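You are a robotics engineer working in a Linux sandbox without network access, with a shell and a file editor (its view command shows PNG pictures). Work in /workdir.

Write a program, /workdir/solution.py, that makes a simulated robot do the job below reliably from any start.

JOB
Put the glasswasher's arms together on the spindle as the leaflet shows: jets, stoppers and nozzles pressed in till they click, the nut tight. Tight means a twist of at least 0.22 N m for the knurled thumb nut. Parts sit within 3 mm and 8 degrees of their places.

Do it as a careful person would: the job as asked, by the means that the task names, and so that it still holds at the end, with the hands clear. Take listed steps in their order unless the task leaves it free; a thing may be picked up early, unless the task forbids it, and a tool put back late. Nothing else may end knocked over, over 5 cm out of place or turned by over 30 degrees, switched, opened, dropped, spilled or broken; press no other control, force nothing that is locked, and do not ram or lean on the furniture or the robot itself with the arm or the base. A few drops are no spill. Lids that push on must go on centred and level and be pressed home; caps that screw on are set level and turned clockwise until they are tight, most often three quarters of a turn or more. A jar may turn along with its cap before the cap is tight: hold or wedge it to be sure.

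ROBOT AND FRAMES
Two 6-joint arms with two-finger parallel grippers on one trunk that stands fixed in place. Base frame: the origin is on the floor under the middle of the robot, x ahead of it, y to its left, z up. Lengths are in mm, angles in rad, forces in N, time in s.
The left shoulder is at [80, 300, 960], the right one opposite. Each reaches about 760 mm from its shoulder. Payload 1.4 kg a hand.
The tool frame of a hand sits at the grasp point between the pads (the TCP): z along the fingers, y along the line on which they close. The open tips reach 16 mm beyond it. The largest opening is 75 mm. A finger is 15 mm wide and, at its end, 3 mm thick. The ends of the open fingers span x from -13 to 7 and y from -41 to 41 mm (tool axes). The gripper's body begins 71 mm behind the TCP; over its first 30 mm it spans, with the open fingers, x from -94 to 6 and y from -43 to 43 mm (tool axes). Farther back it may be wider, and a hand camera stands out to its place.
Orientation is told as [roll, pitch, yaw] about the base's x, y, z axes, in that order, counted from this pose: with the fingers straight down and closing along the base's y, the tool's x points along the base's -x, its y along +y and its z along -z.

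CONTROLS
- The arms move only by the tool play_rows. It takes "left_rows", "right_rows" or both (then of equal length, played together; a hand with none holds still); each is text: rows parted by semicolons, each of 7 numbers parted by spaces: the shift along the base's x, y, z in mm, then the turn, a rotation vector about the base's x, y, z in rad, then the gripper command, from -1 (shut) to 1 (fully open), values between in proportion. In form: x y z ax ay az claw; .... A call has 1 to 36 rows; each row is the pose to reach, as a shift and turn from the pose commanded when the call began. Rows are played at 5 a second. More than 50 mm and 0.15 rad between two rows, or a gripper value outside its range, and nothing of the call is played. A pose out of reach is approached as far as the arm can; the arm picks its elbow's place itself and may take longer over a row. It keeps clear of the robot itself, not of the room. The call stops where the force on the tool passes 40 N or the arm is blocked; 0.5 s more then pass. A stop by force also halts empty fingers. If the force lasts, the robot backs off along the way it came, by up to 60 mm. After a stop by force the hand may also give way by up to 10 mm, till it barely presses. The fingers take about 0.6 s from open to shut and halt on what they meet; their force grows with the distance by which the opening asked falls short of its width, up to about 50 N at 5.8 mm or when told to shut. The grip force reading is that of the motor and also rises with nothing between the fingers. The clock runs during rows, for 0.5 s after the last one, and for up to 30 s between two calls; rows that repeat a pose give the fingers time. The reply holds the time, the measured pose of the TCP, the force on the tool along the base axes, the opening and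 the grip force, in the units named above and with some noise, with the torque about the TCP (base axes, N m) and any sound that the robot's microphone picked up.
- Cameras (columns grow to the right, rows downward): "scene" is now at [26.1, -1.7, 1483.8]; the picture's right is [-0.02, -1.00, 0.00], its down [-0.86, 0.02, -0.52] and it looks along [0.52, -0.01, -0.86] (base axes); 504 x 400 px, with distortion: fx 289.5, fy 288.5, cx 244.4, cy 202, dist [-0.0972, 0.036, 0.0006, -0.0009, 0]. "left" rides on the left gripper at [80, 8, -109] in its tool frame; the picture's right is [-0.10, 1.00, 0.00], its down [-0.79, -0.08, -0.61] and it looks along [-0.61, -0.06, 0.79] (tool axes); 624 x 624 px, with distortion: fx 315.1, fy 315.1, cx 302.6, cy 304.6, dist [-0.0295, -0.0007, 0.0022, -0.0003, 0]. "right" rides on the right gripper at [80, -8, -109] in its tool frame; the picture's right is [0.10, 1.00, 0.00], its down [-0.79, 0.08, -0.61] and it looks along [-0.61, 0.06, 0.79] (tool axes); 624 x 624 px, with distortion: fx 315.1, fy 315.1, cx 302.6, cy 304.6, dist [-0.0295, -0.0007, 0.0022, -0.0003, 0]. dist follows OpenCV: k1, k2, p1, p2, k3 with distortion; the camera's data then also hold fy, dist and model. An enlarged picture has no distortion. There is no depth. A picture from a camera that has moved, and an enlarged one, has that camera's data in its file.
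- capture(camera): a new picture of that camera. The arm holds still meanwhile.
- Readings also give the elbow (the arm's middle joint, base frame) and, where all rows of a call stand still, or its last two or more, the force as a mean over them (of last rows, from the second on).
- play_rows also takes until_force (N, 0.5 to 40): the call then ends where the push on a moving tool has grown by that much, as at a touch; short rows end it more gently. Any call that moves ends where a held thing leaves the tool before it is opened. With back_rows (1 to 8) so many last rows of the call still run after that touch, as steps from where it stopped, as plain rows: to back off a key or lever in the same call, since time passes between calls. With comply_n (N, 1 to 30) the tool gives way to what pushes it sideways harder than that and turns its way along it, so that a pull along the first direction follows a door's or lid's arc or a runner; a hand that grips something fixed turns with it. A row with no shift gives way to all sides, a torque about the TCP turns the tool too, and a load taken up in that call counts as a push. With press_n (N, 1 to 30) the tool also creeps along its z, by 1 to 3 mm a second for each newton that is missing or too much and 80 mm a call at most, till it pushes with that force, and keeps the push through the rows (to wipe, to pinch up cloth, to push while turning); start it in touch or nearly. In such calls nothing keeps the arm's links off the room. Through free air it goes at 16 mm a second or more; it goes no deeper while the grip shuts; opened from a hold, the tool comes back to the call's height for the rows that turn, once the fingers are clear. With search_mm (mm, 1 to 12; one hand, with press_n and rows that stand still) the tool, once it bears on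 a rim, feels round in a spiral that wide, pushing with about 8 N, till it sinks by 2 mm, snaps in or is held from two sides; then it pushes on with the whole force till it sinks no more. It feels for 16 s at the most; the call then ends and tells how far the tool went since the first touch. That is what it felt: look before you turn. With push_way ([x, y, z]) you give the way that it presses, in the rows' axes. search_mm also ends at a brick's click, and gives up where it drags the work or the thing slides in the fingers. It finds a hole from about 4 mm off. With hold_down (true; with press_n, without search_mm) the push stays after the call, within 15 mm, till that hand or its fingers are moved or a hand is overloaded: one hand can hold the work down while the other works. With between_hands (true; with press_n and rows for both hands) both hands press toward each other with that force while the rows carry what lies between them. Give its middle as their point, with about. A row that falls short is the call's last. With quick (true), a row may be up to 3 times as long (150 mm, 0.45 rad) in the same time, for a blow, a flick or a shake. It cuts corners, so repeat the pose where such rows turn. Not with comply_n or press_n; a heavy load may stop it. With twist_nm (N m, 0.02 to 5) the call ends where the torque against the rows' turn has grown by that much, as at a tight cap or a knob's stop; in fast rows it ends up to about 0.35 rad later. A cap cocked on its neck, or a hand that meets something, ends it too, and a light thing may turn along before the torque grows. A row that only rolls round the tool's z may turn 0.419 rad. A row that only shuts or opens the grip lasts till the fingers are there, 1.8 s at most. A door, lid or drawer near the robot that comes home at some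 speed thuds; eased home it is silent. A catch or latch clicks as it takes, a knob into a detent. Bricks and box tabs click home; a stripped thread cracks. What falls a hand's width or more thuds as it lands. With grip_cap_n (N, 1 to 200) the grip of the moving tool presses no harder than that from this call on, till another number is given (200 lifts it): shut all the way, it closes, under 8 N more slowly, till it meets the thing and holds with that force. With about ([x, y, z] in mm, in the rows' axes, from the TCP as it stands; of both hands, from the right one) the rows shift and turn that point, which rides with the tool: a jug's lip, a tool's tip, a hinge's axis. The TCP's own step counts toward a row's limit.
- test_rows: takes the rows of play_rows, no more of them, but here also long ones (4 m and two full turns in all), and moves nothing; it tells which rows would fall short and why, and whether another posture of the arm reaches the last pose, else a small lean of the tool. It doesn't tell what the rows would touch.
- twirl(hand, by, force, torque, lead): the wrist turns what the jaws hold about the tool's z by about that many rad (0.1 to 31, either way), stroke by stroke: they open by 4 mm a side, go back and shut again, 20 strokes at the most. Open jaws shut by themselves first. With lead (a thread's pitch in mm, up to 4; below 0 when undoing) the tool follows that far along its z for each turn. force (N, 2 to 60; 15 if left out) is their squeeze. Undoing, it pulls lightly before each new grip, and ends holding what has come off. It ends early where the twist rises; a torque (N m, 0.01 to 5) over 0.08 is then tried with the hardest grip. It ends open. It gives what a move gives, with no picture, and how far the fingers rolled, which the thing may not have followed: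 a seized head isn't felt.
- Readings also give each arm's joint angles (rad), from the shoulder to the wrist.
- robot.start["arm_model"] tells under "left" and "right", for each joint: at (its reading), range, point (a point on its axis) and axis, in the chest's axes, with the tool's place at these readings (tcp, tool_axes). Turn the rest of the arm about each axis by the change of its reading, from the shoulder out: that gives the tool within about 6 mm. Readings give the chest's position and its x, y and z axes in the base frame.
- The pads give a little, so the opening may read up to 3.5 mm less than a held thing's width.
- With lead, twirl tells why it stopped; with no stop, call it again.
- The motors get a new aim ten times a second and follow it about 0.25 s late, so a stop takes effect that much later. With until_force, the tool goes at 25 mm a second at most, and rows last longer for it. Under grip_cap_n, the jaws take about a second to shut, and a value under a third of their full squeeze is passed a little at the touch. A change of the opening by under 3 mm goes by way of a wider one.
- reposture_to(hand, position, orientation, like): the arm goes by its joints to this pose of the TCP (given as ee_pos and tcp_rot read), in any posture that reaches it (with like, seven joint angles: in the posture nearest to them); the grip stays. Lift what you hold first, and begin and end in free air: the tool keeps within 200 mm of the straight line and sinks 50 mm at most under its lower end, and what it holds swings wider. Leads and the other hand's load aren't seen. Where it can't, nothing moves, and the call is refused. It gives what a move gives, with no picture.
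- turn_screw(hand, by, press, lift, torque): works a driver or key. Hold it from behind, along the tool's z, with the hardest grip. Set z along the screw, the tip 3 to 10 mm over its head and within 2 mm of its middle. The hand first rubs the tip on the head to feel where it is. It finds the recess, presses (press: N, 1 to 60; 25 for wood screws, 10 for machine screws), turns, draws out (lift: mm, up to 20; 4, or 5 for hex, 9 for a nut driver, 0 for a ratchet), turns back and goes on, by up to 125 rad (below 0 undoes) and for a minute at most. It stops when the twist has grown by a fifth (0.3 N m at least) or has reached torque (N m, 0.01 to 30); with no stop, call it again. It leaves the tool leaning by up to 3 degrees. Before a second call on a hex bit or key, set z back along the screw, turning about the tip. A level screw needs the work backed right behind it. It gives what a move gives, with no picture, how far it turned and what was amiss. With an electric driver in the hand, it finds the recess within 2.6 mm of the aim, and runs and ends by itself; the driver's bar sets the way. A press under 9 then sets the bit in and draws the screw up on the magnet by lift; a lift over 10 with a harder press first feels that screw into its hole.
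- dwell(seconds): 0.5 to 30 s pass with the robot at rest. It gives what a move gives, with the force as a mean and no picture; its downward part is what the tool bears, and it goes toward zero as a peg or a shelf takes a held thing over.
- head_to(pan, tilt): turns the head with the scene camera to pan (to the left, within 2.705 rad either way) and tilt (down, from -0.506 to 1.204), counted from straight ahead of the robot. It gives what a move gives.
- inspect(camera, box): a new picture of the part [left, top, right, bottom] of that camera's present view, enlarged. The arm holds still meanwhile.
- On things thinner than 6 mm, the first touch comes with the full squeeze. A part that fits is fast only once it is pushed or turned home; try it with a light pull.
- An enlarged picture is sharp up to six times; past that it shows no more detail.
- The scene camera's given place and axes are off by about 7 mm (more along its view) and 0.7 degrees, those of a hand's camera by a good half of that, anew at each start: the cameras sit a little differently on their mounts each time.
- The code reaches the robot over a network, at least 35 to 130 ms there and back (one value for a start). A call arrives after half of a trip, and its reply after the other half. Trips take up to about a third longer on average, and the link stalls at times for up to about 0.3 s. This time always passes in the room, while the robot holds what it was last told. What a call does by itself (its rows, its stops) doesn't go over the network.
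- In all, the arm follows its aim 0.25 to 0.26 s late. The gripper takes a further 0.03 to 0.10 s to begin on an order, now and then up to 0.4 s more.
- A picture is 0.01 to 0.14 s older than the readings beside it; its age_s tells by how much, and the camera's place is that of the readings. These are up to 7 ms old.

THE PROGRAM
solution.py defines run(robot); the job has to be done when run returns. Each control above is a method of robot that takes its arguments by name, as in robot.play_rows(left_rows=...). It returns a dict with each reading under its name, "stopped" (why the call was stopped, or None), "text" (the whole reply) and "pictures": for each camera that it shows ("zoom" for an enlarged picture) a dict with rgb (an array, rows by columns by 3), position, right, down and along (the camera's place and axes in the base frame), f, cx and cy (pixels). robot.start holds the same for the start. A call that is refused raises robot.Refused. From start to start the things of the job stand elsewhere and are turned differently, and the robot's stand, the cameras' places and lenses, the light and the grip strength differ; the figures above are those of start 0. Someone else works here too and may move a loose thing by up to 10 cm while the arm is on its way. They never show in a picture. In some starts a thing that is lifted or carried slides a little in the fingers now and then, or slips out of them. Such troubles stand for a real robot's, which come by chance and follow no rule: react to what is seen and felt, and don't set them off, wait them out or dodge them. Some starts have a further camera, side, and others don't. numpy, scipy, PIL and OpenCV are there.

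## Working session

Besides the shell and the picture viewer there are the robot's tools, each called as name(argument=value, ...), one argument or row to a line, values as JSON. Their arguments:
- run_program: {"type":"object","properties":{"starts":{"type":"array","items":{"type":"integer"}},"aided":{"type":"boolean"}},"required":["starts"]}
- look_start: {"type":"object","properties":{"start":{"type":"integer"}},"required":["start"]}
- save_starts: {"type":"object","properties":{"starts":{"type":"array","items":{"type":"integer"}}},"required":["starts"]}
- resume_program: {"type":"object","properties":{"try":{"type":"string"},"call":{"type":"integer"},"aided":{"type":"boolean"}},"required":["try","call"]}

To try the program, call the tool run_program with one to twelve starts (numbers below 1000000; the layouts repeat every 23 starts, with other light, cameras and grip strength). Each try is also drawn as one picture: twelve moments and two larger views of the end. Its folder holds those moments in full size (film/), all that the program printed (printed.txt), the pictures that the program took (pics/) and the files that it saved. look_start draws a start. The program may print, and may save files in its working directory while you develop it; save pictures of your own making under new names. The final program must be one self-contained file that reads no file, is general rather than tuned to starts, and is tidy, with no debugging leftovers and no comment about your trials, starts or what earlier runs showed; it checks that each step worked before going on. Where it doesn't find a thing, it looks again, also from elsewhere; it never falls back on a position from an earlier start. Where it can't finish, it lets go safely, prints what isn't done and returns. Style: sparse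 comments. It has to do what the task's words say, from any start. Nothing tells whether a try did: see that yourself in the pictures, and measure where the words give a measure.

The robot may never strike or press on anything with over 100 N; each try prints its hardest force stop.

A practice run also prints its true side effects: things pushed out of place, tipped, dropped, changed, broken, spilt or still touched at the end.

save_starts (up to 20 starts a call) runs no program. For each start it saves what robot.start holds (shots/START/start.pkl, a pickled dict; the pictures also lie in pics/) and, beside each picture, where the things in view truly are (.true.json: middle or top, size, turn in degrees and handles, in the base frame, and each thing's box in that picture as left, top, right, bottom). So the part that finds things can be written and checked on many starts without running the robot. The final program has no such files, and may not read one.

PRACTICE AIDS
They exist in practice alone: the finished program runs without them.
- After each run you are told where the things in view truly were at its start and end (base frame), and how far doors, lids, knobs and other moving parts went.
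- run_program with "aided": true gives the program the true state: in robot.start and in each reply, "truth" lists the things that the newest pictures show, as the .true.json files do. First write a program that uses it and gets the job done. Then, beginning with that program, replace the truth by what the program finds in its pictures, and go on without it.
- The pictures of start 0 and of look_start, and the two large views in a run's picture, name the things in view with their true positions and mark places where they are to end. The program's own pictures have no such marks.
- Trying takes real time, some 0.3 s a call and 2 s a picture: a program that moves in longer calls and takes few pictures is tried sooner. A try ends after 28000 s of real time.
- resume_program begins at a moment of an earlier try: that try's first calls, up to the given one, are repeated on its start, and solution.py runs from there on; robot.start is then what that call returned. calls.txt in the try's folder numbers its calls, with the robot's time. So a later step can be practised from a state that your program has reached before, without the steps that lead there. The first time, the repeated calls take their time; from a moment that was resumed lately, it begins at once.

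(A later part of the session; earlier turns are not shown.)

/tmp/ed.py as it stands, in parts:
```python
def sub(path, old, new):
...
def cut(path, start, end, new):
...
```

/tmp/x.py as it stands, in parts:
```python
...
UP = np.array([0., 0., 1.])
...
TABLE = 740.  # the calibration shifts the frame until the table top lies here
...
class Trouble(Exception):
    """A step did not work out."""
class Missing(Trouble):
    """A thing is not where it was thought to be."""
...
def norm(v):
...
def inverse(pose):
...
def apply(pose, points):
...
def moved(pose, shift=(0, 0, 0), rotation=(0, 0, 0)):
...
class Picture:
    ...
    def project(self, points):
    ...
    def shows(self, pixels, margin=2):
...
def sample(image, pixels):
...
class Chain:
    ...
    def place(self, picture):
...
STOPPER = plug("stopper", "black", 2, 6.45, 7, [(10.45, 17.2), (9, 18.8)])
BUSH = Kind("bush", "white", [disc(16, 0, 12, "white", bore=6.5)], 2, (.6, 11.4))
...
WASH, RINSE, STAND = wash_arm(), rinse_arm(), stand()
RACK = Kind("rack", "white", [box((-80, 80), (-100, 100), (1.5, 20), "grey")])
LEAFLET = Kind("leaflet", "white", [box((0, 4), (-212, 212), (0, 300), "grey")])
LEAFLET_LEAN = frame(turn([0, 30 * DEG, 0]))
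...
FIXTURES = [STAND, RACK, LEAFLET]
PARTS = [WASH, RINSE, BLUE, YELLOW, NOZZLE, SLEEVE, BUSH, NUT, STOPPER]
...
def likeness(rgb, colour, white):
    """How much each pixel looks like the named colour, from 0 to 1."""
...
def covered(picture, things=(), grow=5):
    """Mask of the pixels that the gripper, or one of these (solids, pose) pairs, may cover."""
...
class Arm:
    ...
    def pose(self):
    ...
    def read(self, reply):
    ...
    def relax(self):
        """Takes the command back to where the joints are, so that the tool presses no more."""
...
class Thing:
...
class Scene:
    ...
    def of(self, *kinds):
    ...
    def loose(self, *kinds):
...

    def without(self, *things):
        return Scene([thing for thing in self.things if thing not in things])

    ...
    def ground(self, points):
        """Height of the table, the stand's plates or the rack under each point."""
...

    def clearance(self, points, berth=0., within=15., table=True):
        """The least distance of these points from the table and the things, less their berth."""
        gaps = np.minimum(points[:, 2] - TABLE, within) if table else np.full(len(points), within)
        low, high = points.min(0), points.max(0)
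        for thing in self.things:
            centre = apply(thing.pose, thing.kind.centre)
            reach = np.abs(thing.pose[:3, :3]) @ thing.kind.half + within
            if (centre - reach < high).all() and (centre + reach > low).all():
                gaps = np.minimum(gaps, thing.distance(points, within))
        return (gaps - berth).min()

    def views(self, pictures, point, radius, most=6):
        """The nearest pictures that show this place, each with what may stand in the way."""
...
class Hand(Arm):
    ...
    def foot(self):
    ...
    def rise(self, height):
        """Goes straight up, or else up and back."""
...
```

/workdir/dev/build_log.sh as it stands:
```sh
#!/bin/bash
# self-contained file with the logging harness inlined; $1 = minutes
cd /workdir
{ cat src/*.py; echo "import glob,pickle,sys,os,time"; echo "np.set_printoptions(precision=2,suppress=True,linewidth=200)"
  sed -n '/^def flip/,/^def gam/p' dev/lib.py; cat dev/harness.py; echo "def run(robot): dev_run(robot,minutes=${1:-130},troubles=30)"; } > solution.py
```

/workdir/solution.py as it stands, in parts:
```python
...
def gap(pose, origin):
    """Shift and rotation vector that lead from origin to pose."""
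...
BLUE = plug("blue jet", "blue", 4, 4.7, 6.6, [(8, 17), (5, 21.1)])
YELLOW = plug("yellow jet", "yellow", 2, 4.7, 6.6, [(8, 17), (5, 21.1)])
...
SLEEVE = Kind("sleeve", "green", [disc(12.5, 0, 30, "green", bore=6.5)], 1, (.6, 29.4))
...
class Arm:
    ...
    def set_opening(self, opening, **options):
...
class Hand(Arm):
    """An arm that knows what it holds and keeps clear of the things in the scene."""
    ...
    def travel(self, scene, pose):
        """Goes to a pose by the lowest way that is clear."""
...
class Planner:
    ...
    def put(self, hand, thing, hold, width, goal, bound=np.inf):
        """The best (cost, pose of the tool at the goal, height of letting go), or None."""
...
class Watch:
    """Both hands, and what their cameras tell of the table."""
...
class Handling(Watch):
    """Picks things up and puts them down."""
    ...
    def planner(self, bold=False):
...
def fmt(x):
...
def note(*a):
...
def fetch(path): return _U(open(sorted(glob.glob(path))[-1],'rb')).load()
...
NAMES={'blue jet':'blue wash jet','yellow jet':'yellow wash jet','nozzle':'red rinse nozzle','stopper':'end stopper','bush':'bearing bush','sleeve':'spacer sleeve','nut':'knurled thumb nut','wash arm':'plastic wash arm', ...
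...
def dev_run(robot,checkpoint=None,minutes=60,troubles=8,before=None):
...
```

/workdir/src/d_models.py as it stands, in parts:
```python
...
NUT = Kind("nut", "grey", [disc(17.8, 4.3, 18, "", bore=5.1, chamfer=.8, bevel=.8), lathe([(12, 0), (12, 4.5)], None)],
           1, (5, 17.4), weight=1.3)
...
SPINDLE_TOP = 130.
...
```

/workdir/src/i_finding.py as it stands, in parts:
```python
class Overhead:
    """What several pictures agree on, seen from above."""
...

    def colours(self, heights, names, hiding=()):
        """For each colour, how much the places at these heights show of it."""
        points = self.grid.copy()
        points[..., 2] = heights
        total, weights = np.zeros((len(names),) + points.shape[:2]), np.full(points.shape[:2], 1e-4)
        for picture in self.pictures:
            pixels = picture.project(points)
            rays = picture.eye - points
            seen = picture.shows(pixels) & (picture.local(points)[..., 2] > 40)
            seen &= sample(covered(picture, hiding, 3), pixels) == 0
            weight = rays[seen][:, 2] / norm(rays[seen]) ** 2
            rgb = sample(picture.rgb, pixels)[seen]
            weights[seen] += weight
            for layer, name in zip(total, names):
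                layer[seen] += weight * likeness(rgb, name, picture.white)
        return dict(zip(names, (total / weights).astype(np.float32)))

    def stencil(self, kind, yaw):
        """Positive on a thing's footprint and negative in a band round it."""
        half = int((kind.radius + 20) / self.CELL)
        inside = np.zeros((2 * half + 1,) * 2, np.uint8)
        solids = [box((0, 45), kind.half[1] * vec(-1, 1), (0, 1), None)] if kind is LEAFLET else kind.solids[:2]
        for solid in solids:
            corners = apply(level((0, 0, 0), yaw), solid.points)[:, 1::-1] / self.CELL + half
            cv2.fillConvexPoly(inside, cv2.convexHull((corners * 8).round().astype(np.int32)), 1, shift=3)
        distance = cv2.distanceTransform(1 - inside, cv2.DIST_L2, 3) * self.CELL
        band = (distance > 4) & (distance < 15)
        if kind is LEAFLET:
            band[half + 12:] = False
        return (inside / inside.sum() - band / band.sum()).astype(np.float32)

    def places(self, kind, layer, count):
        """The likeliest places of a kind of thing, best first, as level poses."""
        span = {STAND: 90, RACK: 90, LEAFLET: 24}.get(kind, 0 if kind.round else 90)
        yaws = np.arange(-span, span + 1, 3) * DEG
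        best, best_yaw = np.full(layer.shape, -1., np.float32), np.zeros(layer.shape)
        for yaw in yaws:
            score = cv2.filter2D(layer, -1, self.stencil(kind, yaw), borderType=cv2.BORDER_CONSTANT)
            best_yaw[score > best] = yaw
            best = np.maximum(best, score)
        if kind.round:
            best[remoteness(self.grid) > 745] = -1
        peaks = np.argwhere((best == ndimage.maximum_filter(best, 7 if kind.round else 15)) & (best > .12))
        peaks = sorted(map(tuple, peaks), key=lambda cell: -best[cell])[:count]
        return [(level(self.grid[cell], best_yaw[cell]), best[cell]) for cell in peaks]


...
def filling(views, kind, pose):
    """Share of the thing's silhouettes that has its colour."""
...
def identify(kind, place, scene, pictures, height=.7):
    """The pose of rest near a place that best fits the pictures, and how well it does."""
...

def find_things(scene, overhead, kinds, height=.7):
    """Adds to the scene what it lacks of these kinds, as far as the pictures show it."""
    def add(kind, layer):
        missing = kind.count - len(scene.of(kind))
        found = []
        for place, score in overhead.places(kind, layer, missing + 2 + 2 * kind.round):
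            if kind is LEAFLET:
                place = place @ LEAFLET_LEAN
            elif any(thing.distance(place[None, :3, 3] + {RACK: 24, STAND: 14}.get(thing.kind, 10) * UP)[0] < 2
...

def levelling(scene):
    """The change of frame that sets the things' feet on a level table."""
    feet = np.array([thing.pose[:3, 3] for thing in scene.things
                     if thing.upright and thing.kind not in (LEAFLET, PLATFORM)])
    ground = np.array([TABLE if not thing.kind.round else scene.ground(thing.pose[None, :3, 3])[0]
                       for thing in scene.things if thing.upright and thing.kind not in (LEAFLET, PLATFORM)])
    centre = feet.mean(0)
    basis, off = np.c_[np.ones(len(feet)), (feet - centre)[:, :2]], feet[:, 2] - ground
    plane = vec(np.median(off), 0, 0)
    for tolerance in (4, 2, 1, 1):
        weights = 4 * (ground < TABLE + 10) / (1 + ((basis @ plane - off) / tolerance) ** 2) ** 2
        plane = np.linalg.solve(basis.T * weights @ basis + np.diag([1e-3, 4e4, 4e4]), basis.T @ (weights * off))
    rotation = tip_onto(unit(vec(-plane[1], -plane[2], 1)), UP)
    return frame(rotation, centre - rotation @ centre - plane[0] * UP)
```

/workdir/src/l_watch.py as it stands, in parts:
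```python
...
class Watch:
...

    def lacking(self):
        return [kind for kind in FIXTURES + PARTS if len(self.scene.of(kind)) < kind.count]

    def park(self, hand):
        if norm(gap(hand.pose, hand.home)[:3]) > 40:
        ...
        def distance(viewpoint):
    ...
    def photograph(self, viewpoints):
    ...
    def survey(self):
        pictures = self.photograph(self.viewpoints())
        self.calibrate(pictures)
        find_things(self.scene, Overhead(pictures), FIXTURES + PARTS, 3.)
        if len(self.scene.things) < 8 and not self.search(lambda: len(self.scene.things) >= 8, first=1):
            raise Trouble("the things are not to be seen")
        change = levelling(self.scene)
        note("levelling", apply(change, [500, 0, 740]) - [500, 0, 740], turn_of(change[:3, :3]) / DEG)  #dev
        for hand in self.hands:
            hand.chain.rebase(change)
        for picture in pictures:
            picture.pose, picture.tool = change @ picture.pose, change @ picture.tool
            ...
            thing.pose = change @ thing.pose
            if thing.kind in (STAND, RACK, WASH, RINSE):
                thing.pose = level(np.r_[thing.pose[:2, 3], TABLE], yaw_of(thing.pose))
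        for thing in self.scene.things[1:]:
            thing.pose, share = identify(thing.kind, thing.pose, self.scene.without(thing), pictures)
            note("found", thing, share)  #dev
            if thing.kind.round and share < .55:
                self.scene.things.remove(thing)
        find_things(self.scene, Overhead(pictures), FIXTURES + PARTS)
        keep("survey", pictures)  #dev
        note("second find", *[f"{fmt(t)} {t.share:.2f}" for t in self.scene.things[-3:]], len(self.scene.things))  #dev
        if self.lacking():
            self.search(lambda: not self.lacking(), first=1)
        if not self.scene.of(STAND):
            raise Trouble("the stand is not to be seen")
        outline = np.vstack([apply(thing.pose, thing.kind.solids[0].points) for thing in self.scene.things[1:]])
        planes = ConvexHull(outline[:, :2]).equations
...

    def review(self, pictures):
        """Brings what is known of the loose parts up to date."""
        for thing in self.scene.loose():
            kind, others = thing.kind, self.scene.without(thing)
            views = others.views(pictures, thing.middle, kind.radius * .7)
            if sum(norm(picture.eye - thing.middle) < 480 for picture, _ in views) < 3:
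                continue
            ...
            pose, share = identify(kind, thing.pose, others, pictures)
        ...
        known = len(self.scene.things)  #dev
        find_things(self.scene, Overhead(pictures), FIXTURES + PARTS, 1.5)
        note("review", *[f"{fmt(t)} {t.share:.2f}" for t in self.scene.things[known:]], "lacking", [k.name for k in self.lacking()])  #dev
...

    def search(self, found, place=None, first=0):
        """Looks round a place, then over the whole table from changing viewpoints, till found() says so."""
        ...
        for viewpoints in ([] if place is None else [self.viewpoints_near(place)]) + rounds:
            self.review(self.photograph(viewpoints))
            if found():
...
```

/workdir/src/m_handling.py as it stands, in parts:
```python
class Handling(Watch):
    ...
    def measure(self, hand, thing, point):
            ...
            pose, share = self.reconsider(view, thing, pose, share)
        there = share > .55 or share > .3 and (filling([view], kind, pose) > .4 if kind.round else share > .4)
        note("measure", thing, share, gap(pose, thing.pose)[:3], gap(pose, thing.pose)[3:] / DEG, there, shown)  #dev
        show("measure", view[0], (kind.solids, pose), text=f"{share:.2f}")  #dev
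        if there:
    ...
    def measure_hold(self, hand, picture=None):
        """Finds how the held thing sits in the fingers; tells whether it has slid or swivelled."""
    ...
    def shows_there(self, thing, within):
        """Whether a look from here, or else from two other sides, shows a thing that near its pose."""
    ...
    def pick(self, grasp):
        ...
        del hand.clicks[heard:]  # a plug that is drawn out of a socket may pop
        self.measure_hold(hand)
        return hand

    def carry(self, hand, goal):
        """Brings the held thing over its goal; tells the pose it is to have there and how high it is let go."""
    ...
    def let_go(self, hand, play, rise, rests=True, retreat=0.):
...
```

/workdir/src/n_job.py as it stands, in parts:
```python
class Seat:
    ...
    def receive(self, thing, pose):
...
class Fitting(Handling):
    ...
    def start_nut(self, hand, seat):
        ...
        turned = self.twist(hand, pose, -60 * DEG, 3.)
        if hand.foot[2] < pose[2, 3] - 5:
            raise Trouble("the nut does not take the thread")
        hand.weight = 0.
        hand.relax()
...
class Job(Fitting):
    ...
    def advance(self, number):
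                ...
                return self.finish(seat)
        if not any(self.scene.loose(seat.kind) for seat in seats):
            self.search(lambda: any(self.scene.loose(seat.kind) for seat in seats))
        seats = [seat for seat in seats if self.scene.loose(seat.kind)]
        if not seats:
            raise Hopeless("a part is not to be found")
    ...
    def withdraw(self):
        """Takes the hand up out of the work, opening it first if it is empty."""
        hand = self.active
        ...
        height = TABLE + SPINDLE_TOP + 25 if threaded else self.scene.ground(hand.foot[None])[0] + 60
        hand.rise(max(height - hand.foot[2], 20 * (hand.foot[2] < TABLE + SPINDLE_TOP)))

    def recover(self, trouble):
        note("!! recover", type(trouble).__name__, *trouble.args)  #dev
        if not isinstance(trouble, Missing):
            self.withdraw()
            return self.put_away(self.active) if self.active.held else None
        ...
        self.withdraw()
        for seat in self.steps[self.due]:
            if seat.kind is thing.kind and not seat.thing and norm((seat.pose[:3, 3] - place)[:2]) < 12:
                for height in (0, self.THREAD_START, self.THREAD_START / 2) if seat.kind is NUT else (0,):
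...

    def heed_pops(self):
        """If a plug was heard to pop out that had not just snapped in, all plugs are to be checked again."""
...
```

```bash
cd /workdir && for f in runs/03[5-9]_start*/log.txt runs/04*_start*/log.txt; do grep -a -B3 -A3 -E "left the tool|thud" $f | grep -aE "left the tool|thud|recover Missing" | sed -E "s/'stopped in row [0-9]+ \([a-z]+ hand\)':.*//; s/reply play_rows//; s/; the commanded pose is now the measured one//; s/ c[0-9]+\]/]/" | sed "s|^|$(basename $(dirname $f)) |" | cut -c1-150; done | tr -s ' '; cat src/d_models.py | sed -n 1,75p
```

```text
035_start1 [720 t1559] {'stopped': 'stopped in row 12 (left hand): the held thing left the tool', 
035_start5 [91 t225] !! recover Missing blue jet@[301.8 -58.4 769.1] yaw164.7 tilt1.3
035_start5 [92 t226] {'stopped': 'stopped in row 3 (right hand): the held thing left the tool', 
035_start6 [185 t471] {'stopped': 'stopped in row 11 (left hand): the held thing left the tool', 'heard': 'thud', 
035_start6 [185 t471] !! recover Missing wash arm@[597.6 174.9 947.6] yaw-5.6 tilt0.6
035_start6 [543 t1213] {'stopped': 'stopped in row 12 (left hand): the held thing left the tool', 
036_start1 [747 t1643] {'stopped': 'stopped in row 18 (right hand): the held thing left the tool', 
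036_start1 [747 t1643] !! recover Missing nozzle@[ 497.6 -128.7 830.2] yaw114.7 tilt12.1
036_start11 [388 t836] {'stopped': 'stopped in row 8 (left hand): the held thing left the tool', 
036_start11 [388 t836] !! recover Missing bush@[510.5 409.9 828.8] yaw-9.1 tilt0.5
036_start17 [307 t663] {'stopped': 'stopped in row 11 (right hand): the held thing left the tool', 'heard': 'thud', 
036_start17 [307 t663] !! recover Missing stopper@[ 649.2 -157.4 894.4] yaw12.7 tilt1.6
036_start9 [155 t401] {'stopped': 'stopped in row 12 (right hand): the held thing left the tool', 
036_start9 [155 t401] !! recover Missing blue jet@[ 485.8 -622. 778.8] yaw0.0 tilt0.3
040_start12 [440 t1024] {'stopped': 'stopped in row 12 (left hand): the held thing left the tool', 
040_start12 [440 t1024] !! recover Missing rinse arm@[563.8 309.4 787.2] yaw-0.8 tilt1.5
040_start12 [747 t1722] {'stopped': 'stopped in row 12 (right hand): the held thing left the tool', 
040_start12 [747 t1722] !! recover Missing nozzle@[ 673.1 -266.4 775.7] yaw0.0 tilt0.6
040_start13 [405 t854] {'stopped': 'stopped in row 12 (left hand): the held thing left the tool', 'heard': 'thud', 
040_start13 [405 t854] !! recover Missing bush@[534.8 205.4 853.4] yaw-20.2 tilt0.9
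040_start14 [113 t292] {'stopped': 'stopped in row 12 (right hand): the held thing left the tool', 
040_start14 [113 t292] !! recover Missing blue jet@[515.1 -47.6 782.4] yaw-2.2 tilt24.2
040_start14 [198 t494] {'stopped': 'stopped in row 12 (right hand): the held thing left the tool', 
040_start14 [198 t494] !! recover Missing blue jet@[ 431.5 -500.6 778.5] yaw0.0 tilt0.2
040_start16 [508 t1232] {'stopped': 'stopped in row 11 (left hand): the held thing left the tool', 
040_start16 [508 t1232] !! recover Missing rinse arm@[600.6 215.1 789.2] yaw-0.8 tilt2.8
040_start7 [383 t847] {'stopped': 'stopped in row 11 (left hand): the held thing left the tool', 
040_start7 [383 t847] !! recover Missing rinse arm@[364.8 163.9 802.5] yaw-1.1 tilt0.4
040_start7 [468 t1021] {'stopped': 'stopped in row 12 (right hand): the held thing left the tool', 
040_start7 [468 t1021] !! recover Missing rinse arm@[452.7 28.4 902. ] yaw8.3 tilt1.4
043_start47 [863 t1954] {'stopped': 'stopped in row 10 (left hand): the held thing left the tool', 
043_start47 [863 t1954] !! recover Missing nozzle@[378.2 -73.1 778.6] yaw-0.0 tilt0.5
043_start63 [391 t844] {'stopped': 'stopped in row 10 (right hand): the held thing left the tool', 'heard': 'thud', 
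043_start63 [391 t844] !! recover Missing stopper@[ 649.2 -161.3 899.8] yaw12.3 tilt2.0
044_start77 [511 t988] {'stopped': 'stopped in row 6 (left hand): the held thing left the tool', 
044_start77 [511 t988] !! recover Missing nut@[511.1 71.2 894.7] yaw-59.0 tilt23.5


@lru_cache(64)
def gripper_at(opening):
    waist = [(6, 0, -10.5), (6, 8.1, -10.5), (-24, 0, -10.5), (-32, 5.5, -10.5)]
    tip = [(6, 0, 16), (6, 2.8, 16.4), (-5.3, 0, 16), (-9, 2.8, 15.5), (-18, 0, 1), *waist]
    blade = [(6, 0, -52), (6, 25, -52), (-50, 0, -52), (-94, 22, -52), (-62, 12, -32), *waist]
    root = [(x, y, z) for x in (-94, 6) for y in (3, 26) for z in (-50, -69)]
    solids = [Solid((np.array(piece) + [0, opening / 2, 0]) * [1, side, 1], "black")
              for piece in (tip, blade, root) for side in (-1, 1)]
    camera = box((-12, 12), (-20, 20), (-12, 12), None).points @ turn([0, 37.7 * DEG, 0]) + [87, 0, -118.5]
    return solids + [box((-94, 7), (-43, 43), (-61, -88), None), box((-94, -70), (-43, 43), (-88, -110), None),
                     lathe([(30, -88), (30, -185)], None, x=-44), box((-20, 85), (-12, 12), (-116, -129), None),
                     Solid(camera, None)]


def gripper(opening):
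    """The gripper's pieces in the tool frame: fingertips, blades, roots, body, and last the camera."""
    return gripper_at(round(opening * 5) / 5)


@lru_cache(1)
def gripper_skin():
    """Points on the shut gripper, the way each moves as it opens, and the berth each is given."""
    pieces = zip(gripper(0), [2.5] * 2 + [7] * 2 + [11] * 7, [-1, 1] * 3 + [0] * 5)
    skins = [(solid.skin(spacing), way) for solid, spacing, way in pieces]
    points = np.vstack([skin for skin, _ in skins])
    ways = np.concatenate([np.full(len(skin), way) for skin, way in skins])
    return points, ways[:, None] * vec(0, .5, 0), np.clip((4 - points[:, 2]) / 15, 0, 4)


class Kind:
    """A kind of thing. Its frame stands on its foot; a long thing lies along x."""

    def __init__(self, name, colour, solids, count=1, waist=None, stem=0., sockets=(), weight=0.):
        self.name, self.colour, self.solids, self.count, self.weight = name, colour, solids, count, weight
        self.waist, self.stem, self.sockets = waist, stem, sockets  # waist: the heights fit to be gripped
        points = np.vstack([solid.points for solid in solids])
        self.height, self.radius = points[:, 2].max(), norm(points[:, :2]).max()
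        self.centre, self.half = (points.max(0) + points.min(0)) / 2, np.ptp(points, axis=0) / 2
        self.round = self.radius < 20

    @cached_property
    def skin(self):
        return np.vstack([solid.skin(4 if self.round else 7) for solid in self.solids])


def plug(name, colour, count, stem, shoulder, profile):
    peg = lathe([(stem - .7, 0), (stem, .7), (stem, shoulder + .4)], colour)
    body = lathe([(profile[0][0] - .6, shoulder), (profile[0][0], shoulder + .6), *profile], colour)
    return Kind(name, colour, [peg, body], count, (shoulder + .6, profile[0][1]), shoulder)


def wash_arm():
    sockets = [(side * x, 26.) for x in (50, 83, 116, 149) for side in (-1, 1)]
    rings = [disc(11.2, 17.4, z, "grey", x, 6.7, 1.2) if abs(x) > 140 else disc(9.5, 17.4, z, "grey", x, 4.95, 1.2)
             for x, z in sockets]
    return Kind("wash arm", "grey", [bar([(139, 17), (167, 12)], 0, 18, 3, "grey"),
                                     disc(22, 0, 22, "grey", bore=6.6), *rings],
                waist=(1, 17), sockets=sockets, weight=1.2)


def rinse_arm():
    sockets = [(side * x, 23.) for x in (60.5, 116) for side in (-1, 1)]
    rings = [disc(7, 15.4, z, "", x, 4) for x, z in sockets]
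    return Kind("rinse arm", "grey", [bar([(135, 6.7)], 2, 16, 1, ""), disc(17, 0, 18, "", bore=6.7), *rings],
                waist=(3, 15), sockets=sockets, weight=1.8)


def stand():
    solids = [bar([(30, 150)], 0, 5, 1.5, "grey"), bar([(115, 30)], 0, 5, 1.5, "grey"), disc(22, 4, 19.5, ""),
              lathe([(6, 19), (6, 110.5)], ""), lathe([(4.95, 110), (4.95, 128), (3.8, 130)], "")]
    for order, at, half, seat in (([1, 0, 2], 133, 22.7, 30.5), ([0, 1, 2], 88, 12.75, 85.8)):
        horn = [(half, seat), (half - 4.8, seat), (half - 4.8, seat + 5.5), (half - 1.5, seat + 11), (half, seat + 11)]
        block = [(y, z) for y in (-half, half) for z in (5, seat)]
```

```bash
cd /workdir && python3 - <<'E'
exec(open('/workdir/dev/ed.py').read())
sub('n_job.py','''        if hand.foot[2] < pose[2, 3] - 5:
            raise Trouble("the nut does not take the thread")
''','''        self.measure_hold(hand)
        if hand.foot[2] < pose[2, 3] - 5:
            raise Trouble("the nut does not take the thread")
''')
sub('n_job.py','''        """Takes the hand up out of the work, opening it first if it is empty."""''','''        """Takes the hand up out of the work, opening it first if it is empty. What is fast on the spindle is let go."""''')
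sub('n_job.py','''        hand.rise(max(height - hand.foot[2], 20 * (hand.foot[2] < TABLE + SPINDLE_TOP)))
''','''        hand.rise(max(height - hand.foot[2], 20 * (hand.foot[2] < TABLE + SPINDLE_TOP)))
        if threaded and (thing := hand.held) and hand.foot[2] < height - 14:
            hand.relax()
            self.let_go(hand, 7, 30, False)
            raise Missing(thing)
''')
cut('n_job.py','''        for seat in self.steps[self.due]:
            if seat.kind is thing.kind and not seat.thing''','''    def heed_pops''','''        seats = [seat for seat in self.steps[self.due] if seat.kind is thing.kind and not seat.thing
                 and norm((seat.pose[:3, 3] - place)[:2]) < (12 if seat.kind.stem else 80)]
        if not any(self.finds_filled(seat) for seat in seats):
            self.search(lambda: thing.kind not in self.lacking(), np.r_[place[:2], TABLE + 10])

''')
sub('n_job.py','''    def recover(self, trouble):
''','''    def finds_filled(self, seat):
        """Looks whether a lost part is at its seat after all."""
        for height in (self.THREAD_START, self.THREAD_START / 2, 0) if seat.kind is NUT else (0,):
            probe = Thing(seat.kind, moved(seat.pose, height * UP))
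            probe.fitted = True
            if self.shows_there(probe, 5):
                self.scene.things.append(probe)
                seat.receive(probe, probe.pose)
                return True
        return False

    def recover(self, trouble):
''')
sub('m_handling.py','''        there = share > .55 or share > .3 and (filling([view], kind, pose) > .4 if kind.round else share > .4)
''','''        if kind.round:
            there = share > .55 or share > .3 and kind is not NUT and filling([view], kind, pose) > .4
        else:
            there = share > .4
''')
E
sed -n 75,110p src/d_models.py; grep -n "def likeness" -A28 src/*.py | cut -d- -f3-; grep -n "ground(" src/*.py | cut -c1-140
```

```text
        block = [(y, z) for y in (-half, half) for z in (5, seat)]
        for outline in (block, horn, [(-y, z) for y, z in horn]):
            solids += [Solid(np.array([(side * at + x, y, z) for x in (-4.8, 4.8) for y, z in outline])[:, order], "black")
                       for side in (-1, 1)]
    bolts = [lathe([(5, 4), (5, 8)], None, x, y) for x, y in ((55, 0), (-55, 0), (0, 70), (0, -70))]
    return Kind("stand", "grey", solids + bolts)


BLUE = plug("blue jet", "blue", 4, 4.7, 6.6, [(8, 17), (5, 21.1)])
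YELLOW = plug("yellow jet", "yellow", 2, 4.7, 6.6, [(8, 17), (5, 21.1)])
NOZZLE = plug("nozzle", "red", 4, 3.65, 6, [(7, 16.2), (3.6, 21)])
STOPPER = plug("stopper", "black", 2, 6.45, 7, [(10.45, 17.2), (9, 18.8)])
BUSH = Kind("bush", "white", [disc(16, 0, 12, "white", bore=6.5)], 2, (.6, 11.4))
SLEEVE = Kind("sleeve", "green", [disc(12.5, 0, 30, "green", bore=6.5)], 1, (.6, 29.4))
NUT = Kind("nut", "grey", [disc(17.8, 4.3, 18, "", bore=5.1, chamfer=.8, bevel=.8), lathe([(12, 0), (12, 4.5)], None)],
           1, (5, 17.4), weight=1.3)
WASH, RINSE, STAND = wash_arm(), rinse_arm(), stand()
RACK = Kind("rack", "white", [box((-80, 80), (-100, 100), (1.5, 20), "grey")])
LEAFLET = Kind("leaflet", "white", [box((0, 4), (-212, 212), (0, 300), "grey")])
LEAFLET_LEAN = frame(turn([0, 30 * DEG, 0]))
PLATFORM = Kind("platform", None, [box((-300, 175), (-440, 440), (0, 865), None)])
SPINDLE_TOP = 130.
FIXTURES = [STAND, RACK, LEAFLET]
PARTS = [WASH, RINSE, BLUE, YELLOW, NOZZLE, SLEEVE, BUSH, NUT, STOPPER]


def flipped(kind, pose):
    return pose @ frame(turn([np.pi, 0, 0]), kind.height * UP)


def resting(kind, place, yaw, pitch=0., roll=0.):
    """The pose of a thing thus turned whose middle is over a place and whose lowest point is level with it."""
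    axes = turn(yaw * UP) @ turn([0, pitch, 0]) @ turn([roll, 0, 0])
    return frame(axes, place - np.r_[(axes @ kind.centre)[:2], (kind.skin @ axes[2]).min()])
src/e_edges.py:7:def likeness(rgb, colour, white):
    """How much each pixel looks like the named colour, from 0 to 1."""
    r, g, b = np.moveaxis((rgb + np.float32(6)) / white, -1, 0)
    top, low = np.maximum(np.maximum(r, g), b), np.minimum(np.minimum(r, g), b)
    if colour == "blue":
        return smooth_step(b / r, 1.25, 1.7)
    if colour == "red":
        return smooth_step(r / np.maximum(g, b), 1.75, 2.3) * smooth_step(g / b, 1.7, 1.35)
    if colour == "yellow":
        return smooth_step(g / b, 1.45, 1.95) * smooth_step(r / g, 1.95, 1.6)
    if colour == "green":
        return smooth_step(g / np.maximum(r, b), 1.08, 1.3)
    if colour == "black":
        return smooth_step(r / b, 1.26, 1.1) * smooth_step(top / low, 1.5, 1.3) * smooth_step(top, 1.75, 1.3)
    if colour == "white":
        return smooth_step(top / low, 1.3, 1.15) * smooth_step(low, 1.5, 2.1)
    return smooth_step(r / g, 1.19, 1.1) * smooth_step(top / low, 1.55, 1.35) * smooth_step(low, .8, 1.15)


def resample(picture, corners, spacing):
    """Samples along a closed polygon, evenly spaced in the picture: points in space and their directions.

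    The corners are given in the camera's axes, and so are the results.
    """
    pixels = corners[:, :2] / corners[:, 2:] * picture.f
    lengths = norm(np.roll(pixels, -1, 0) - pixels) + 1e-6
    ends = np.cumsum(lengths)
    count = int(np.clip(ends[-1] / spacing, 12, 1500))
    along = (np.arange(count) + .5) * ends[-1] / count
src/h_scene.py:52:    def ground(self, points):
src/i_finding.py:72:    under = scene.ground(place[None])[0]
src/i_finding.py:73:    grounds = sorted(set(scene.ground(place + circle(9, 0))) | {under}, key=lambda ground: abs(ground - under))
src/i_finding.py:152:    views = scene.views(pictures, np.r_[middle[:2], scene.ground(middle[None])[0] + kind.height / 2], kind.radius + 3)
src/i_finding.py:202:            heights = scene.ground(overhead.grid) + (17 if kind is NUT else 11)
src/i_finding.py:210:    ground = np.array([TABLE if not thing.kind.round else scene.ground(thing.pose[None, :3, 3])[0]
src/k_plans.py:393:                place[2] = others.ground(place[None])[0]
src/n_job.py:393:        height = TABLE + SPINDLE_TOP + 25 if threaded else self.scene.ground(hand.foot[None])[0] + 60
```

```bash
cd /workdir && python3 - <<'E'
exec(open('/workdir/dev/ed.py').read())
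cut('h_scene.py','    def ground(self, points):','    def clearance','''    def ground(self, points):
        """Height of the table, the stand's plates or the rack at each point, or of a fitted arm that lies below it."""
        height = np.full(points.shape[:-1], TABLE)
        for thing in self.of(STAND, RACK) + [arm for arm in self.of(WASH, RINSE) if arm.fitted]:
            local = apply(inverse(thing.pose), points)
            for solid in thing.kind.solids[:2]:
                over = (np.abs(local[..., :2]) < solid.high[:2]).all(-1)
                if thing.fitted:
                    over &= local[..., 2] > solid.high[2]
                height[over] = np.maximum(height[over], solid.high[2] + (thing.pose[2, 3] if thing.fitted else TABLE))
        return height

''')
cut('i_finding.py','def find_things(','def levelling','''def find_things(scene, overhead, height=.7, strict=False):
    """Adds to the scene what it lacks, as far as the pictures show it. Strictly, a colourless part must fit well."""
    def add(kind, layer, aloft=False):
        missing = kind.count - len(scene.of(kind))
        least = .42 if kind.colour in ("grey", "white", "black") else .25
        if strict or aloft:
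            least = {NUT: .62, BUSH: .6, STOPPER: .52}.get(kind, max(least, .5 * aloft))
        found = []
        for place, score in overhead.places(kind, layer, missing + 2 + 2 * kind.round):
            if aloft:
                place[2, 3] = scene.ground(place[None, :3, 3] + SPINDLE_TOP * UP)[0]
            if kind is LEAFLET:
                place = place @ LEAFLET_LEAN
            elif any(thing.distance(place[None, :3, 3] + {RACK: 24, STAND: 14}.get(thing.kind, 10) * UP)[0] < 2
                     for thing in scene.things if kind.round or thing.kind is not STAND):
                continue
            pose, share = identify(kind, place, scene, overhead.pictures, height)
            found.append((share + score / 2, share, Thing(kind, pose)))
            if sum(share > max(least, .5) for _, share, _ in found) >= missing:
                break
        for _, share, thing in sorted(found, key=lambda entry: -entry[0]):
            apart = all(norm(thing.middle - other.middle) > 12 for other in scene.things)
            if share > least and apart and len(scene.of(kind)) < kind.count:
                thing.share = share  #dev
                scene.things.append(thing)

    def hiding(supports):
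        return [(thing.kind.solids if supports or thing.kind not in (STAND, RACK) else thing.kind.solids[2:], thing.pose)
                for thing in scene.things]

    for kind in scene.lacking():
        if not kind.round:
            for top in {STAND: [5], RACK: [20], LEAFLET: [5]}.get(kind, [16, 40, 70] if height < 3 else [16]):
                if not scene.of(kind):
                    add(kind, overhead.layer(TABLE + top, kind.colour, hiding(top < 30)))
            continue
        low, high = scene.ground(overhead.grid), scene.ground(overhead.grid + SPINDLE_TOP * UP)
        add(kind, overhead.layer(low + (17 if kind is NUT else 11), kind.colour, hiding(kind in (NUT, BUSH))))
        if kind in scene.lacking() and kind.colour not in ("grey", "white") and (high > low).any():
            parts = [(thing.kind.solids, thing.pose) for thing in scene.things if thing.kind.round]
            add(kind, overhead.layer(high + 11, kind.colour, parts) * (high > low), aloft=True)


''')
cut('i_finding.py','    def colours(self','    def stencil','''    def layer(self, heights, colour, hiding):
        """How much the places at these heights show of a colour."""
        points = self.grid.copy()
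        points[..., 2] = heights
        total, weights = np.zeros(points.shape[:2]), np.full(points.shape[:2], 1e-4)
        for picture in self.pictures:
            pixels = picture.project(points)
            rays = picture.eye - points
            seen = picture.shows(pixels) & (picture.local(points)[..., 2] > 40)
            seen &= sample(covered(picture, hiding, 3), pixels) == 0
            weight = rays[seen][:, 2] / norm(rays[seen]) ** 2
            weights[seen] += weight
            total[seen] += weight * likeness(sample(picture.rgb, pixels)[seen], colour, picture.white)
        return (total / weights).astype(np.float32)

''')
sub('h_scene.py','''    def without(self, *things):''','''    def lacking(self):
        return [kind for kind in FIXTURES + PARTS if len(self.of(kind)) < kind.count]

    def without(self, *things):''')
sub('l_watch.py','''    def lacking(self):
        return [kind for kind in FIXTURES + PARTS if len(self.scene.of(kind)) < kind.count]

''','')
sub('l_watch.py','Overhead(pictures), FIXTURES + PARTS, 3.)','Overhead(pictures), 3.)')
sub('l_watch.py','Overhead(pictures), FIXTURES + PARTS)','Overhead(pictures))')
sub('l_watch.py','Overhead(pictures), FIXTURES + PARTS, 1.5)','Overhead(pictures), 1.5, strict)')
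sub('l_watch.py','def review(self, pictures):','def review(self, pictures, strict):')
sub('l_watch.py','self.review(self.photograph(viewpoints))','self.review(self.photograph(viewpoints), strict=viewpoints is not rounds[-1])')
sub('n_job.py','''        height = TABLE + SPINDLE_TOP + 25 if threaded else self.scene.ground(hand.foot[None])[0] + 60
''','''        height = TABLE + SPINDLE_TOP + 25 if threaded else self.scene.ground(hand.foot[None] * [1, 1, 0])[0] + 60
''')
sub('n_job.py','''        if not any(self.scene.loose(seat.kind) for seat in seats):
            self.search(''','''        if not any(self.scene.loose(seat.kind) for seat in seats):
            if any(self.finds_filled(seat) for seat in seats):
                return
            self.search(''')
import re
for f in('l_watch.py','n_job.py','m_handling.py'):
    s=open('src/'+f).read(); open('src/'+f,'w').write(s.replace('self.lacking()','self.scene.lacking()'))
E
grep -n "lacking\|colours(" src/*.py dev/mock.py | cut -c1-170; ./build.sh /tmp/x.py; python3 dev/lint.py /tmp/x.py; cat dev/t_rev2.py; sed -n 60,112p dev/mock.py | cut -c1-220
```

```text
src/h_scene.py:46:    def lacking(self):
src/i_finding.py:196:    for kind in scene.lacking():
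src/i_finding.py:204:        if kind in scene.lacking() and kind.colour not in ("grey", "white") and (high > low).any():
src/l_watch.py:97:        if self.scene.lacking():
src/l_watch.py:98:            self.search(lambda: not self.scene.lacking(), first=1)
src/l_watch.py:123:        note("review", *[f"{fmt(t)} {t.share:.2f}" for t in self.scene.things[known:]], "lacking", [k.name for k in self.scene.lacking()])  #dev
src/n_job.py:427:            self.search(lambda: thing.kind not in self.scene.lacking(), np.r_[place[:2], TABLE + 10])
undefined self top
long lines []
exec(open('/workdir/dev/lib.py').read())
for f in sorted(glob.glob('runs/04[03]_start*/keep/*_review.pkl')):
    d=os.path.dirname(f); n=int(os.path.basename(f)[:4])
    steps=[s for s in sorted(glob.glob(d+'/*_step.pkl')) if int(os.path.basename(s)[:4])<n]
    if not steps: continue
    try: job=fetch(steps[-1]); _,P=fetch(f)
    except Exception as e: print(f,repr(e)[:60]); continue
    rows=[]
    for th in job.scene.loose():
        others=job.scene.without(th); kind=th.kind
        views=others.views(P,th.middle,kind.radius*.7)
        if len(views)<3: continue
        _note=note; note=lambda *a:None
        pose,share=identify(kind,th.pose,others,P); note=_note
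        old=fit_pose(views,kind.solids,th.pose,slack(kind,th.pose,1.5),(2.5,1.5),kind.centre)[1]
        ch=norm(apply(pose,kind.centre)-th.middle)>2.5 or pose[:3,2]@th.pose[:3,2]<.95
        if ch or share<.25 or old<.4: print(f[5:17],n,fmt(th),'->',fmt(Thing(kind,pose)).split('@')[1],f'old {old:.2f} new {share:.2f}',[round(norm(v[0].eye-th.middle)) for v in views][:3],flush=True)
                    if t.kind.stem and s.seat_at(t,3) and t not in s.snapped and norm(tip-t.middle-10*UP)<5: s.snapped.add(t); heard='snap'; s.land(t,0)
                    elif t.kind in PARTS and t.kind.round and not s.seat_at(t,3) and t.distance(tip[None])[0]<3: t.pose=moved(t.pose,(tool-before)[:3,3]*[1,1,0]); d['pushed']=t
        d['bend']=h.bend
        if t:=d.pop('pushed',None): s.land(t,1)
        want=(rows[-1,6]+1)*37.5; tool=h.chain.true_tool(d['q'])
        if d['held'] and want>d['open']: t=d['held']; d['held']=None; t.kind is NUT and s.turns>.5 or s.land(t,0)
        if not d['held'] and want<1<d['open']:
            near=[t for t in s.true.things if t.kind in PARTS and t.distance(apply(tool,[[0,0,12],[4,0,14],[-4,0,10]])).min()<.5]
            if near:
                t=min(near,key=lambda t:t.kind.radius); d.update(held=t,hold=inverse(tool)@t.pose,open=h.width-1,lucky=s.rng.random()<.7,fuse=s.rng.integers(12,45) if s.rng.random()<s.slip and not s.seat_at(t,4) else -1)
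        if not d['held']: d['open']=want
        return s.reply(heard)
class MockJob(Job):
    def twin(s,thing,within):
        T=[t for t in s.robot.true.of(thing.kind) if norm(t.middle-thing.middle)<within]
        return min(T,key=lambda t:norm(t.middle-thing.middle)) if T else None
    def measure(s,hand,thing,point):
        if t:=s.twin(thing,8):
            if norm(t.middle-thing.middle)>.5 or abs(t.pose[:3,2]@thing.pose[:3,2])<.99: thing.pose=t.pose if thing.kind.round or t.pose[:3,0]@thing.pose[:3,0]>0 else t.pose@level((0,0,0),np.pi)
        return bool(t)
    def measure_hold(s,hand,picture=None): return False
    def aim(s,*a): return np.zeros(3),False
    def protrusion(s,hand,seat): t=s.twin(seat.thing,5); return t and t.pose[2,3]-seat.pose[2,3]
    def photograph(s,viewpoints):
        for hand,pose in viewpoints[:2]:
            try: s.take_turn(hand); hand.travel(s.scene,pose); hand.set_opening(75)
            except Trouble as e: note('   mock: no viewpoint',e)
    def review(s,pictures):
        s.scene.things=[t for t in s.scene.things if t.fitted or t.kind not in PARTS]
        s.scene.things+=[Thing(t.kind,t.pose) for t in s.robot.true.of(*PARTS) if not any(o.kind is t.kind and norm(o.middle-t.middle)<10 for o in s.scene.things)]
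def layout(n):
    T={}
    for f in glob.glob(f'shots/{n}/pics/*.true.json'):
        d=json.load(open(f))
        for t in (d if isinstance(d,list) else d['things']): T[t['name'],tuple(t['centre'])]=t
    return list(T.values())
def mock(path,seed,slip):
    old=fetch(path); rng=np.random.default_rng(seed); start=pickle.load(open('shots/0/start.pkl','rb')); r=Mock(start,rng,slip); SPY[0]=r
    job=MockJob(r); job.robot=r; job.scene=old.scene; job.spots=old.spots
    for h,o in zip(job.hands,old.hands):
        h.chain,h.lens=o.chain,o.lens; h.motors=h.aim=h.chain.reach(h.home)
    stand=job.stand; stand.pose=level(np.r_[apply(stand.pose,40*UP)[:2],TABLE],yaw_of(stand.pose)); job.steps=leaflet_steps(stand.pose)
    r.attach(job,Scene([Thing(t.kind,t.pose) for t in job.scene.things])); t0=time.time(); TROUBLES[0]=25
    LOG[0]=open(f'/tmp/mock_{seed}.log','w')
    try: job.assemble(); job.stand_back(); end='ok'
    except (Hopeless,Trouble,Abort) as e: end=repr(e)
    except Exception: end=traceback.format_exc()
    print(path,seed,end,f'robot {r.t:.0f}s calls {r.n} cpu {time.time()-t0:.0f}s left',sum(not s.done for s in job.seats),'snapped',len(r.snapped),'turns %.1f'%r.turns,flush=True)
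keep=show=lambda *a,**k:None
if __name__=='__main__':
    for a in sys.argv[2:]:
        d,seed=a.split(':'); mock(sorted(glob.glob(f'runs/{d}/keep/*step.pkl'))[0],int(seed),float(sys.argv[1]))
```

```bash
cd /workdir && sed -i 's/def review(s,pictures):/def review(s,pictures,strict):/' dev/mock.py && cat > dev/stress.py <<'E'
# practice only: lets go of held things on the way, to exercise the recovery
RNG=[None]; DROPPED={}; LAST=[None]; SEEN={}
_carry=Handling.carry; _look=Hand.look; _review=Watch.review
def carry(self,hand,goal):
    rng=RNG[0]; k=hand.held.kind
    p={NUT:.6,SLEEVE:.5,BUSH:.25,WASH:.3,RINSE:.3}.get(k,.14)
    if isinstance(goal,Insertion) and DROPPED.get(k,0)<1+(k.count>2) and rng.random()<p:
        DROPPED[k]=DROPPED.get(k,0)+1; phase=rng.choice(3,p=[.4,.35,.25]); start=hand.pose
        try:
            plan=self.planner().put(hand,hand.held,hand.hold,hand.width,goal)
            if phase==0 or not plan: hand.rise(rng.uniform(2,70))
            else:
                end=moved(plan[1],(goal.rise+rng.uniform(0,40))*UP); f=rng.uniform(.3,.8) if phase==1 else rng.uniform(.88,1)
                mid=moved(start,*np.split(gap(end,start)*f,2)); mid[2,3]=end[2,3]; hand.travel(self.scene,mid)
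        except Missing: raise
        except Trouble: pass
        held=hand.held; note('!! forced drop',phase,Thing(k,hand.pose@hand.hold)); LAST[0]=k; SEEN.clear()
        hand.held=None; hand.set_opening(min(hand.width+12,75)); hand.held=held; hand.set_opening(0)
    return _carry(self,hand,goal)
def look(self,window=None):
    p=_look(self,window)
    for t in SPY[0].truth or []:
        if LAST[0] and t['name']==NAMES[LAST[0].name]: SEEN[tuple(t['centre'])]=t.get('tilt')
    return p
def review(self,pictures,strict):
    _review(self,pictures,strict); note('  true places',SEEN); SEEN.clear()
Handling.carry=carry; Hand.look=look; Watch.review=review
def run(robot):
    RNG[0]=np.random.default_rng(int(abs(sum(robot.start['left_ee_pos']))*10)+SALT); dev_run(robot,minutes=MINUTES,troubles=22)
E
cat > dev/build_stress.sh <<'E'
#!/bin/bash
cd /workdir; dev/build_log.sh; { echo "SALT=$2; MINUTES=$1"; cat dev/stress.py; } >> solution.py
E
chmod +x dev/build_stress.sh; cat > /tmp/t.py <<'E'
exec(open('/workdir/dev/lib.py').read())
for f in sorted(glob.glob('runs/044_start*/keep/*_review.pkl'))+sorted(glob.glob('runs/043_start63/keep/*_review.pkl'))[:2]:
    job,P=fetch(f); sc=job.scene; last=sc.things.pop(); t0=time.time(); n=len(sc.things)
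    find_things(sc,Overhead(P),1.5,True); print(f[5:32],fmt(last),'->',[fmt(t)+f' {t.share:.2f}' for t in sc.things[n:]],f'{time.time()-t0:.1f}s',flush=True)
    if '77/keep/0537' in f:
        for k in (BLUE,YELLOW,STOPPER):
            t=sc.of(k)[0]; sc.things.remove(t); n=len(sc.things); find_things(sc,Overhead(P),1.5,True); print('  fitted',fmt(t),'->',[fmt(t)+f' {t.share:.2f}' for t in sc.things[n:]])
E
python3 /tmp/t.py 2>&1 | grep -v tumble; python3 dev/mock.py 0.1 040_start8:113
```

```text
044_start75/keep/0128_revie nozzle@[ 544.3 -168.7  766.1] yaw-0.0 tilt180.0 -> ['nozzle@[ 544.3 -168.7  766.1] yaw-0.0 tilt180.0 0.72'] 0.6s
044_start76/keep/0114_revie stopper@[ 550.1 -170.7  739.8] yaw-0.0 tilt0.0 -> ['stopper@[ 550.2 -170.9  739.4] yaw-0.0 tilt0.0 0.67'] 1.8s
044_start76/keep/0162_revie leaflet@[751.9 -31.7 742. ] yaw8.9 tilt29.9 -> ['leaflet@[751.9 -31.7 742. ] yaw8.9 tilt29.9 0.54'] 0.6s
044_start77/keep/0324_revie stopper@[ 360.  -145.2  740. ] yaw-0.0 tilt0.0 -> ['stopper@[ 360.  -145.2  740. ] yaw-0.0 tilt0.0 0.74'] 0.5s
044_start77/keep/0537_revie nut@[350.1 466.3 757.4] yaw-7.4 tilt90.1 -> [] 1.0s
  fitted blue jet@[544.7 123.3 790.9] yaw89.4 tilt0.0 -> ['blue jet@[544.  123.1 790.6] yaw-0.0 tilt1.3 0.74']
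  fitted yellow jet@[542.5 -75.6 790.9] yaw89.4 tilt0.0 -> ['yellow jet@[542.7 -75.7 791.1] yaw0.0 tilt0.7 0.73']
  fitted stopper@[545.4 189.3 790.5] yaw89.4 tilt0.0 -> ['stopper@[544.8 189.5 789.3] yaw-0.0 tilt1.2 0.78']
044_start77/keep/0572_revie nut@[ 680.2 -330.6  757.6] yaw-61.0 tilt90.1 -> [] 0.9s
044_start77/keep/0595_revie nut@[490.  140.5 758.4] yaw-0.0 tilt180.0 -> [] 0.9s
044_start77/keep/0624_revie nut@[330.6 566.7 758. ] yaw42.9 tilt89.9 -> ['nut@[ 401.9 -424.7  758.3] yaw142.3 tilt90.0 0.83'] 1.3s
044_start77/keep/0644_revie nut@[ 561.5 -371.9  759.4] yaw-0.0 tilt3.5 -> [] 1.1s
044_start77/keep/0674_revie nut@[492.3  60.  763.1] yaw-40.7 tilt90.4 -> [] 1.0s
044_start85/keep/0281_revie blue jet@[479.9 -94.  744.7] yaw0.0 tilt0.0 -> ['blue jet@[479.9 -94.  744.7] yaw0.0 tilt0.0 0.68'] 0.5s
044_start85/keep/0381_revie blue jet@[358.3  28.9 748.7] yaw-179.7 tilt90.2 -> ['blue jet@[358.3  28.9 748.7] yaw-179.7 tilt90.2 0.54'] 0.6s
044_start87/keep/0082_revie bush@[520.5 153.6 740. ] yaw-0.0 tilt0.0 -> ['bush@[520.5 153.6 740. ] yaw-0.0 tilt0.0 0.78'] 0.3s
043_start63/keep/0106_revie blue jet@[528.5  88.  752.4] yaw18.3 tilt90.0 -> ['blue jet@[528.5  88.  752.4] yaw18.3 tilt90.0 0.69'] 0.6s
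043_start63/keep/0414_revie stopper@[656.8 -30.6 750.8] yaw35.9 tilt89.8 -> ['stopper@[656.8 -30.6 750.8] yaw35.9 tilt89.8 0.62'] 0.5s
runs/040_start8/keep/0056_step.pkl 113 ok robot 1362s calls 573 cpu 31s left 0 snapped 12 turns 6.3
```

```bash
cd /workdir && cat > /tmp/t.py <<'E'
exec(open('/workdir/dev/lib.py').read())
def ev(sc,P,t): return [round(norm(v[0].eye-t.middle)) for v in sc.without(t).views(P,t.middle,t.kind.radius+3)]
for f in sorted(glob.glob('runs/04[034]_start*/keep/*_review.pkl')):
    try: job,P=fetch(f)
    except Exception: continue
    sc=job.scene; last=sc.things[-1]
    if not last.kind.round: continue
    print(f[5:27],fmt(last),f'{getattr(last,"share",0):.2f}',ev(sc,P,last))
    if '77/keep/0624' in f:
        sc.things.pop(); find_things(sc,Overhead(P),1.5,True); print('   ',fmt(sc.things[-1]),ev(sc,P,sc.things[-1]))
E
python3 /tmp/t.py 2>&1 | sed -E 's/yaw[^ ]* //' | tr -s ' '
```

```text
040_start10/keep/0203_ nozzle@[ 429.7 -139. 747.4] tilt90.2 0.60 [332, 388, 430, 437, 456, 563]
040_start10/keep/0458_ stopper@[350.3 -85.9 749.9] tilt88.9 0.66 [286, 355, 395, 403, 427, 451]
040_start12/keep/0109_ yellow jet@[503.2 11. 752.7] tilt89.9 0.53 [323, 330, 366]
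040_start12/keep/0771_ nozzle@[ 699.4 -258.5 739.1] tilt0.0 0.81 [408, 423, 432, 433, 470, 582]
040_start13/keep/0432_ bush@[480.3 302. 740.1] tilt0.1 0.85 [299, 323, 327, 344, 431, 565]
040_start14/keep/0137_ blue jet@[497.5 112.7 748. ] tilt89.9 0.61 [310, 351, 379, 401, 442, 489]
040_start14/keep/0221_ blue jet@[ 437.1 -504.7 747.3] tilt89.1 0.67 [318, 326, 406, 449]
040_start14/keep/0323_ yellow jet@[ 413.6 -186.4 747.7] tilt90.0 0.64 [347, 378, 402, 455]
040_start16/keep/0156_ nozzle@[590.8 -92.4 751.3] tilt90.5 0.62 [318, 353, 360, 413, 417, 427]
040_start16/keep/0190_ nozzle@[588.5 -86.3 751.7] tilt89.6 0.70 [316, 362, 408, 412, 428, 429]
040_start16/keep/0226_ nozzle@[578.6 -47.3 748.1] tilt90.8 0.66 [357, 383, 404, 416, 449]
040_start18/keep/0162_ nozzle@[ 407.4 -315. 739.8] tilt0.0 0.79 [304, 307, 331, 400, 410, 422]
040_start18/keep/0483_ sleeve@[599. 373.5 740.4] tilt0.1 0.83 [304, 339, 354, 356, 410, 444]
040_start3/keep/0903_r nozzle@[458.4 -52.9 747. ] tilt90.6 0.50 [300, 333, 333, 343, 358, 396]
043_start101/keep/0116 blue jet@[ 652.7 -212.7 747.9] tilt90.2 0.64 [374, 395, 406, 535]
043_start45/keep/0123_ nozzle@[527.7 -53.9 745.5] tilt0.0 0.78 [298, 342, 359, 362, 370, 408]
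043_start47/keep/0811_ nozzle@[416.6 134.7 747.2] tilt90.1 0.52 [320, 351, 380, 417, 450]
043_start47/keep/0890_ nozzle@[ 409.9 -130.3 746.8] tilt89.9 0.50 [313, 377, 389, 413, 454, 465]
043_start51/keep/0316_ yellow jet@[ 536.3 -489.8 748.1] tilt90.7 0.83 [308, 339, 363, 369, 463]
043_start63/keep/0106_ blue jet@[528.5 88. 752.4] tilt90.0 0.69 [288, 329, 372, 374, 386, 431]
043_start63/keep/0414_ stopper@[656.8 -30.6 750.8] tilt89.8 0.62 [415, 456, 477, 492]
043_start63/keep/0461_ stopper@[701.2 -15.4 758.8] tilt180.0 0.59 [395, 426, 445, 479, 487, 520]
043_start63/keep/0496_ stopper@[682.4 -35.5 749.8] tilt89.5 0.67 [377, 426, 476, 499, 564]
044_start75/keep/0128_ nozzle@[ 544.3 -168.7 766.1] tilt180.0 0.72 [308, 357, 395, 430, 459, 502]
044_start76/keep/0114_ stopper@[ 550.1 -170.7 739.8] tilt0.0 0.64 [318, 321, 327, 380, 397, 431]
044_start77/keep/0324_ stopper@[ 360. -145.2 740. ] tilt0.0 0.74 [299, 350, 365, 423, 429]
044_start77/keep/0537_ nut@[350.1 466.3 757.4] tilt90.1 0.56 [714]
044_start77/keep/0572_ nut@[ 680.2 -330.6 757.6] tilt90.1 0.60 [893]
044_start77/keep/0595_ nut@[490. 140.5 758.4] tilt180.0 0.52 [696, 823]
044_start77/keep/0624_ nut@[330.6 566.7 758. ] tilt89.9 0.55 [503]
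 nut@[ 401.9 -424.7 758.3] tilt90.0 [967]
044_start77/keep/0644_ nut@[ 561.5 -371.9 759.4] tilt3.5 0.58 [917, 1047]
044_start77/keep/0674_ nut@[492.3 60. 763.1] tilt90.4 0.50 [586, 620, 752]
044_start85/keep/0281_ blue jet@[479.9 -94. 744.7] tilt0.0 0.68 [305, 360, 382, 391]
044_start85/keep/0381_ blue jet@[358.3 28.9 748.7] tilt90.2 0.54 [291, 292, 323, 347, 384, 499]
044_start87/keep/0082_ bush@[520.5 153.6 740. ] tilt0.0 0.78 [318, 381, 407, 441, 442, 578]
```

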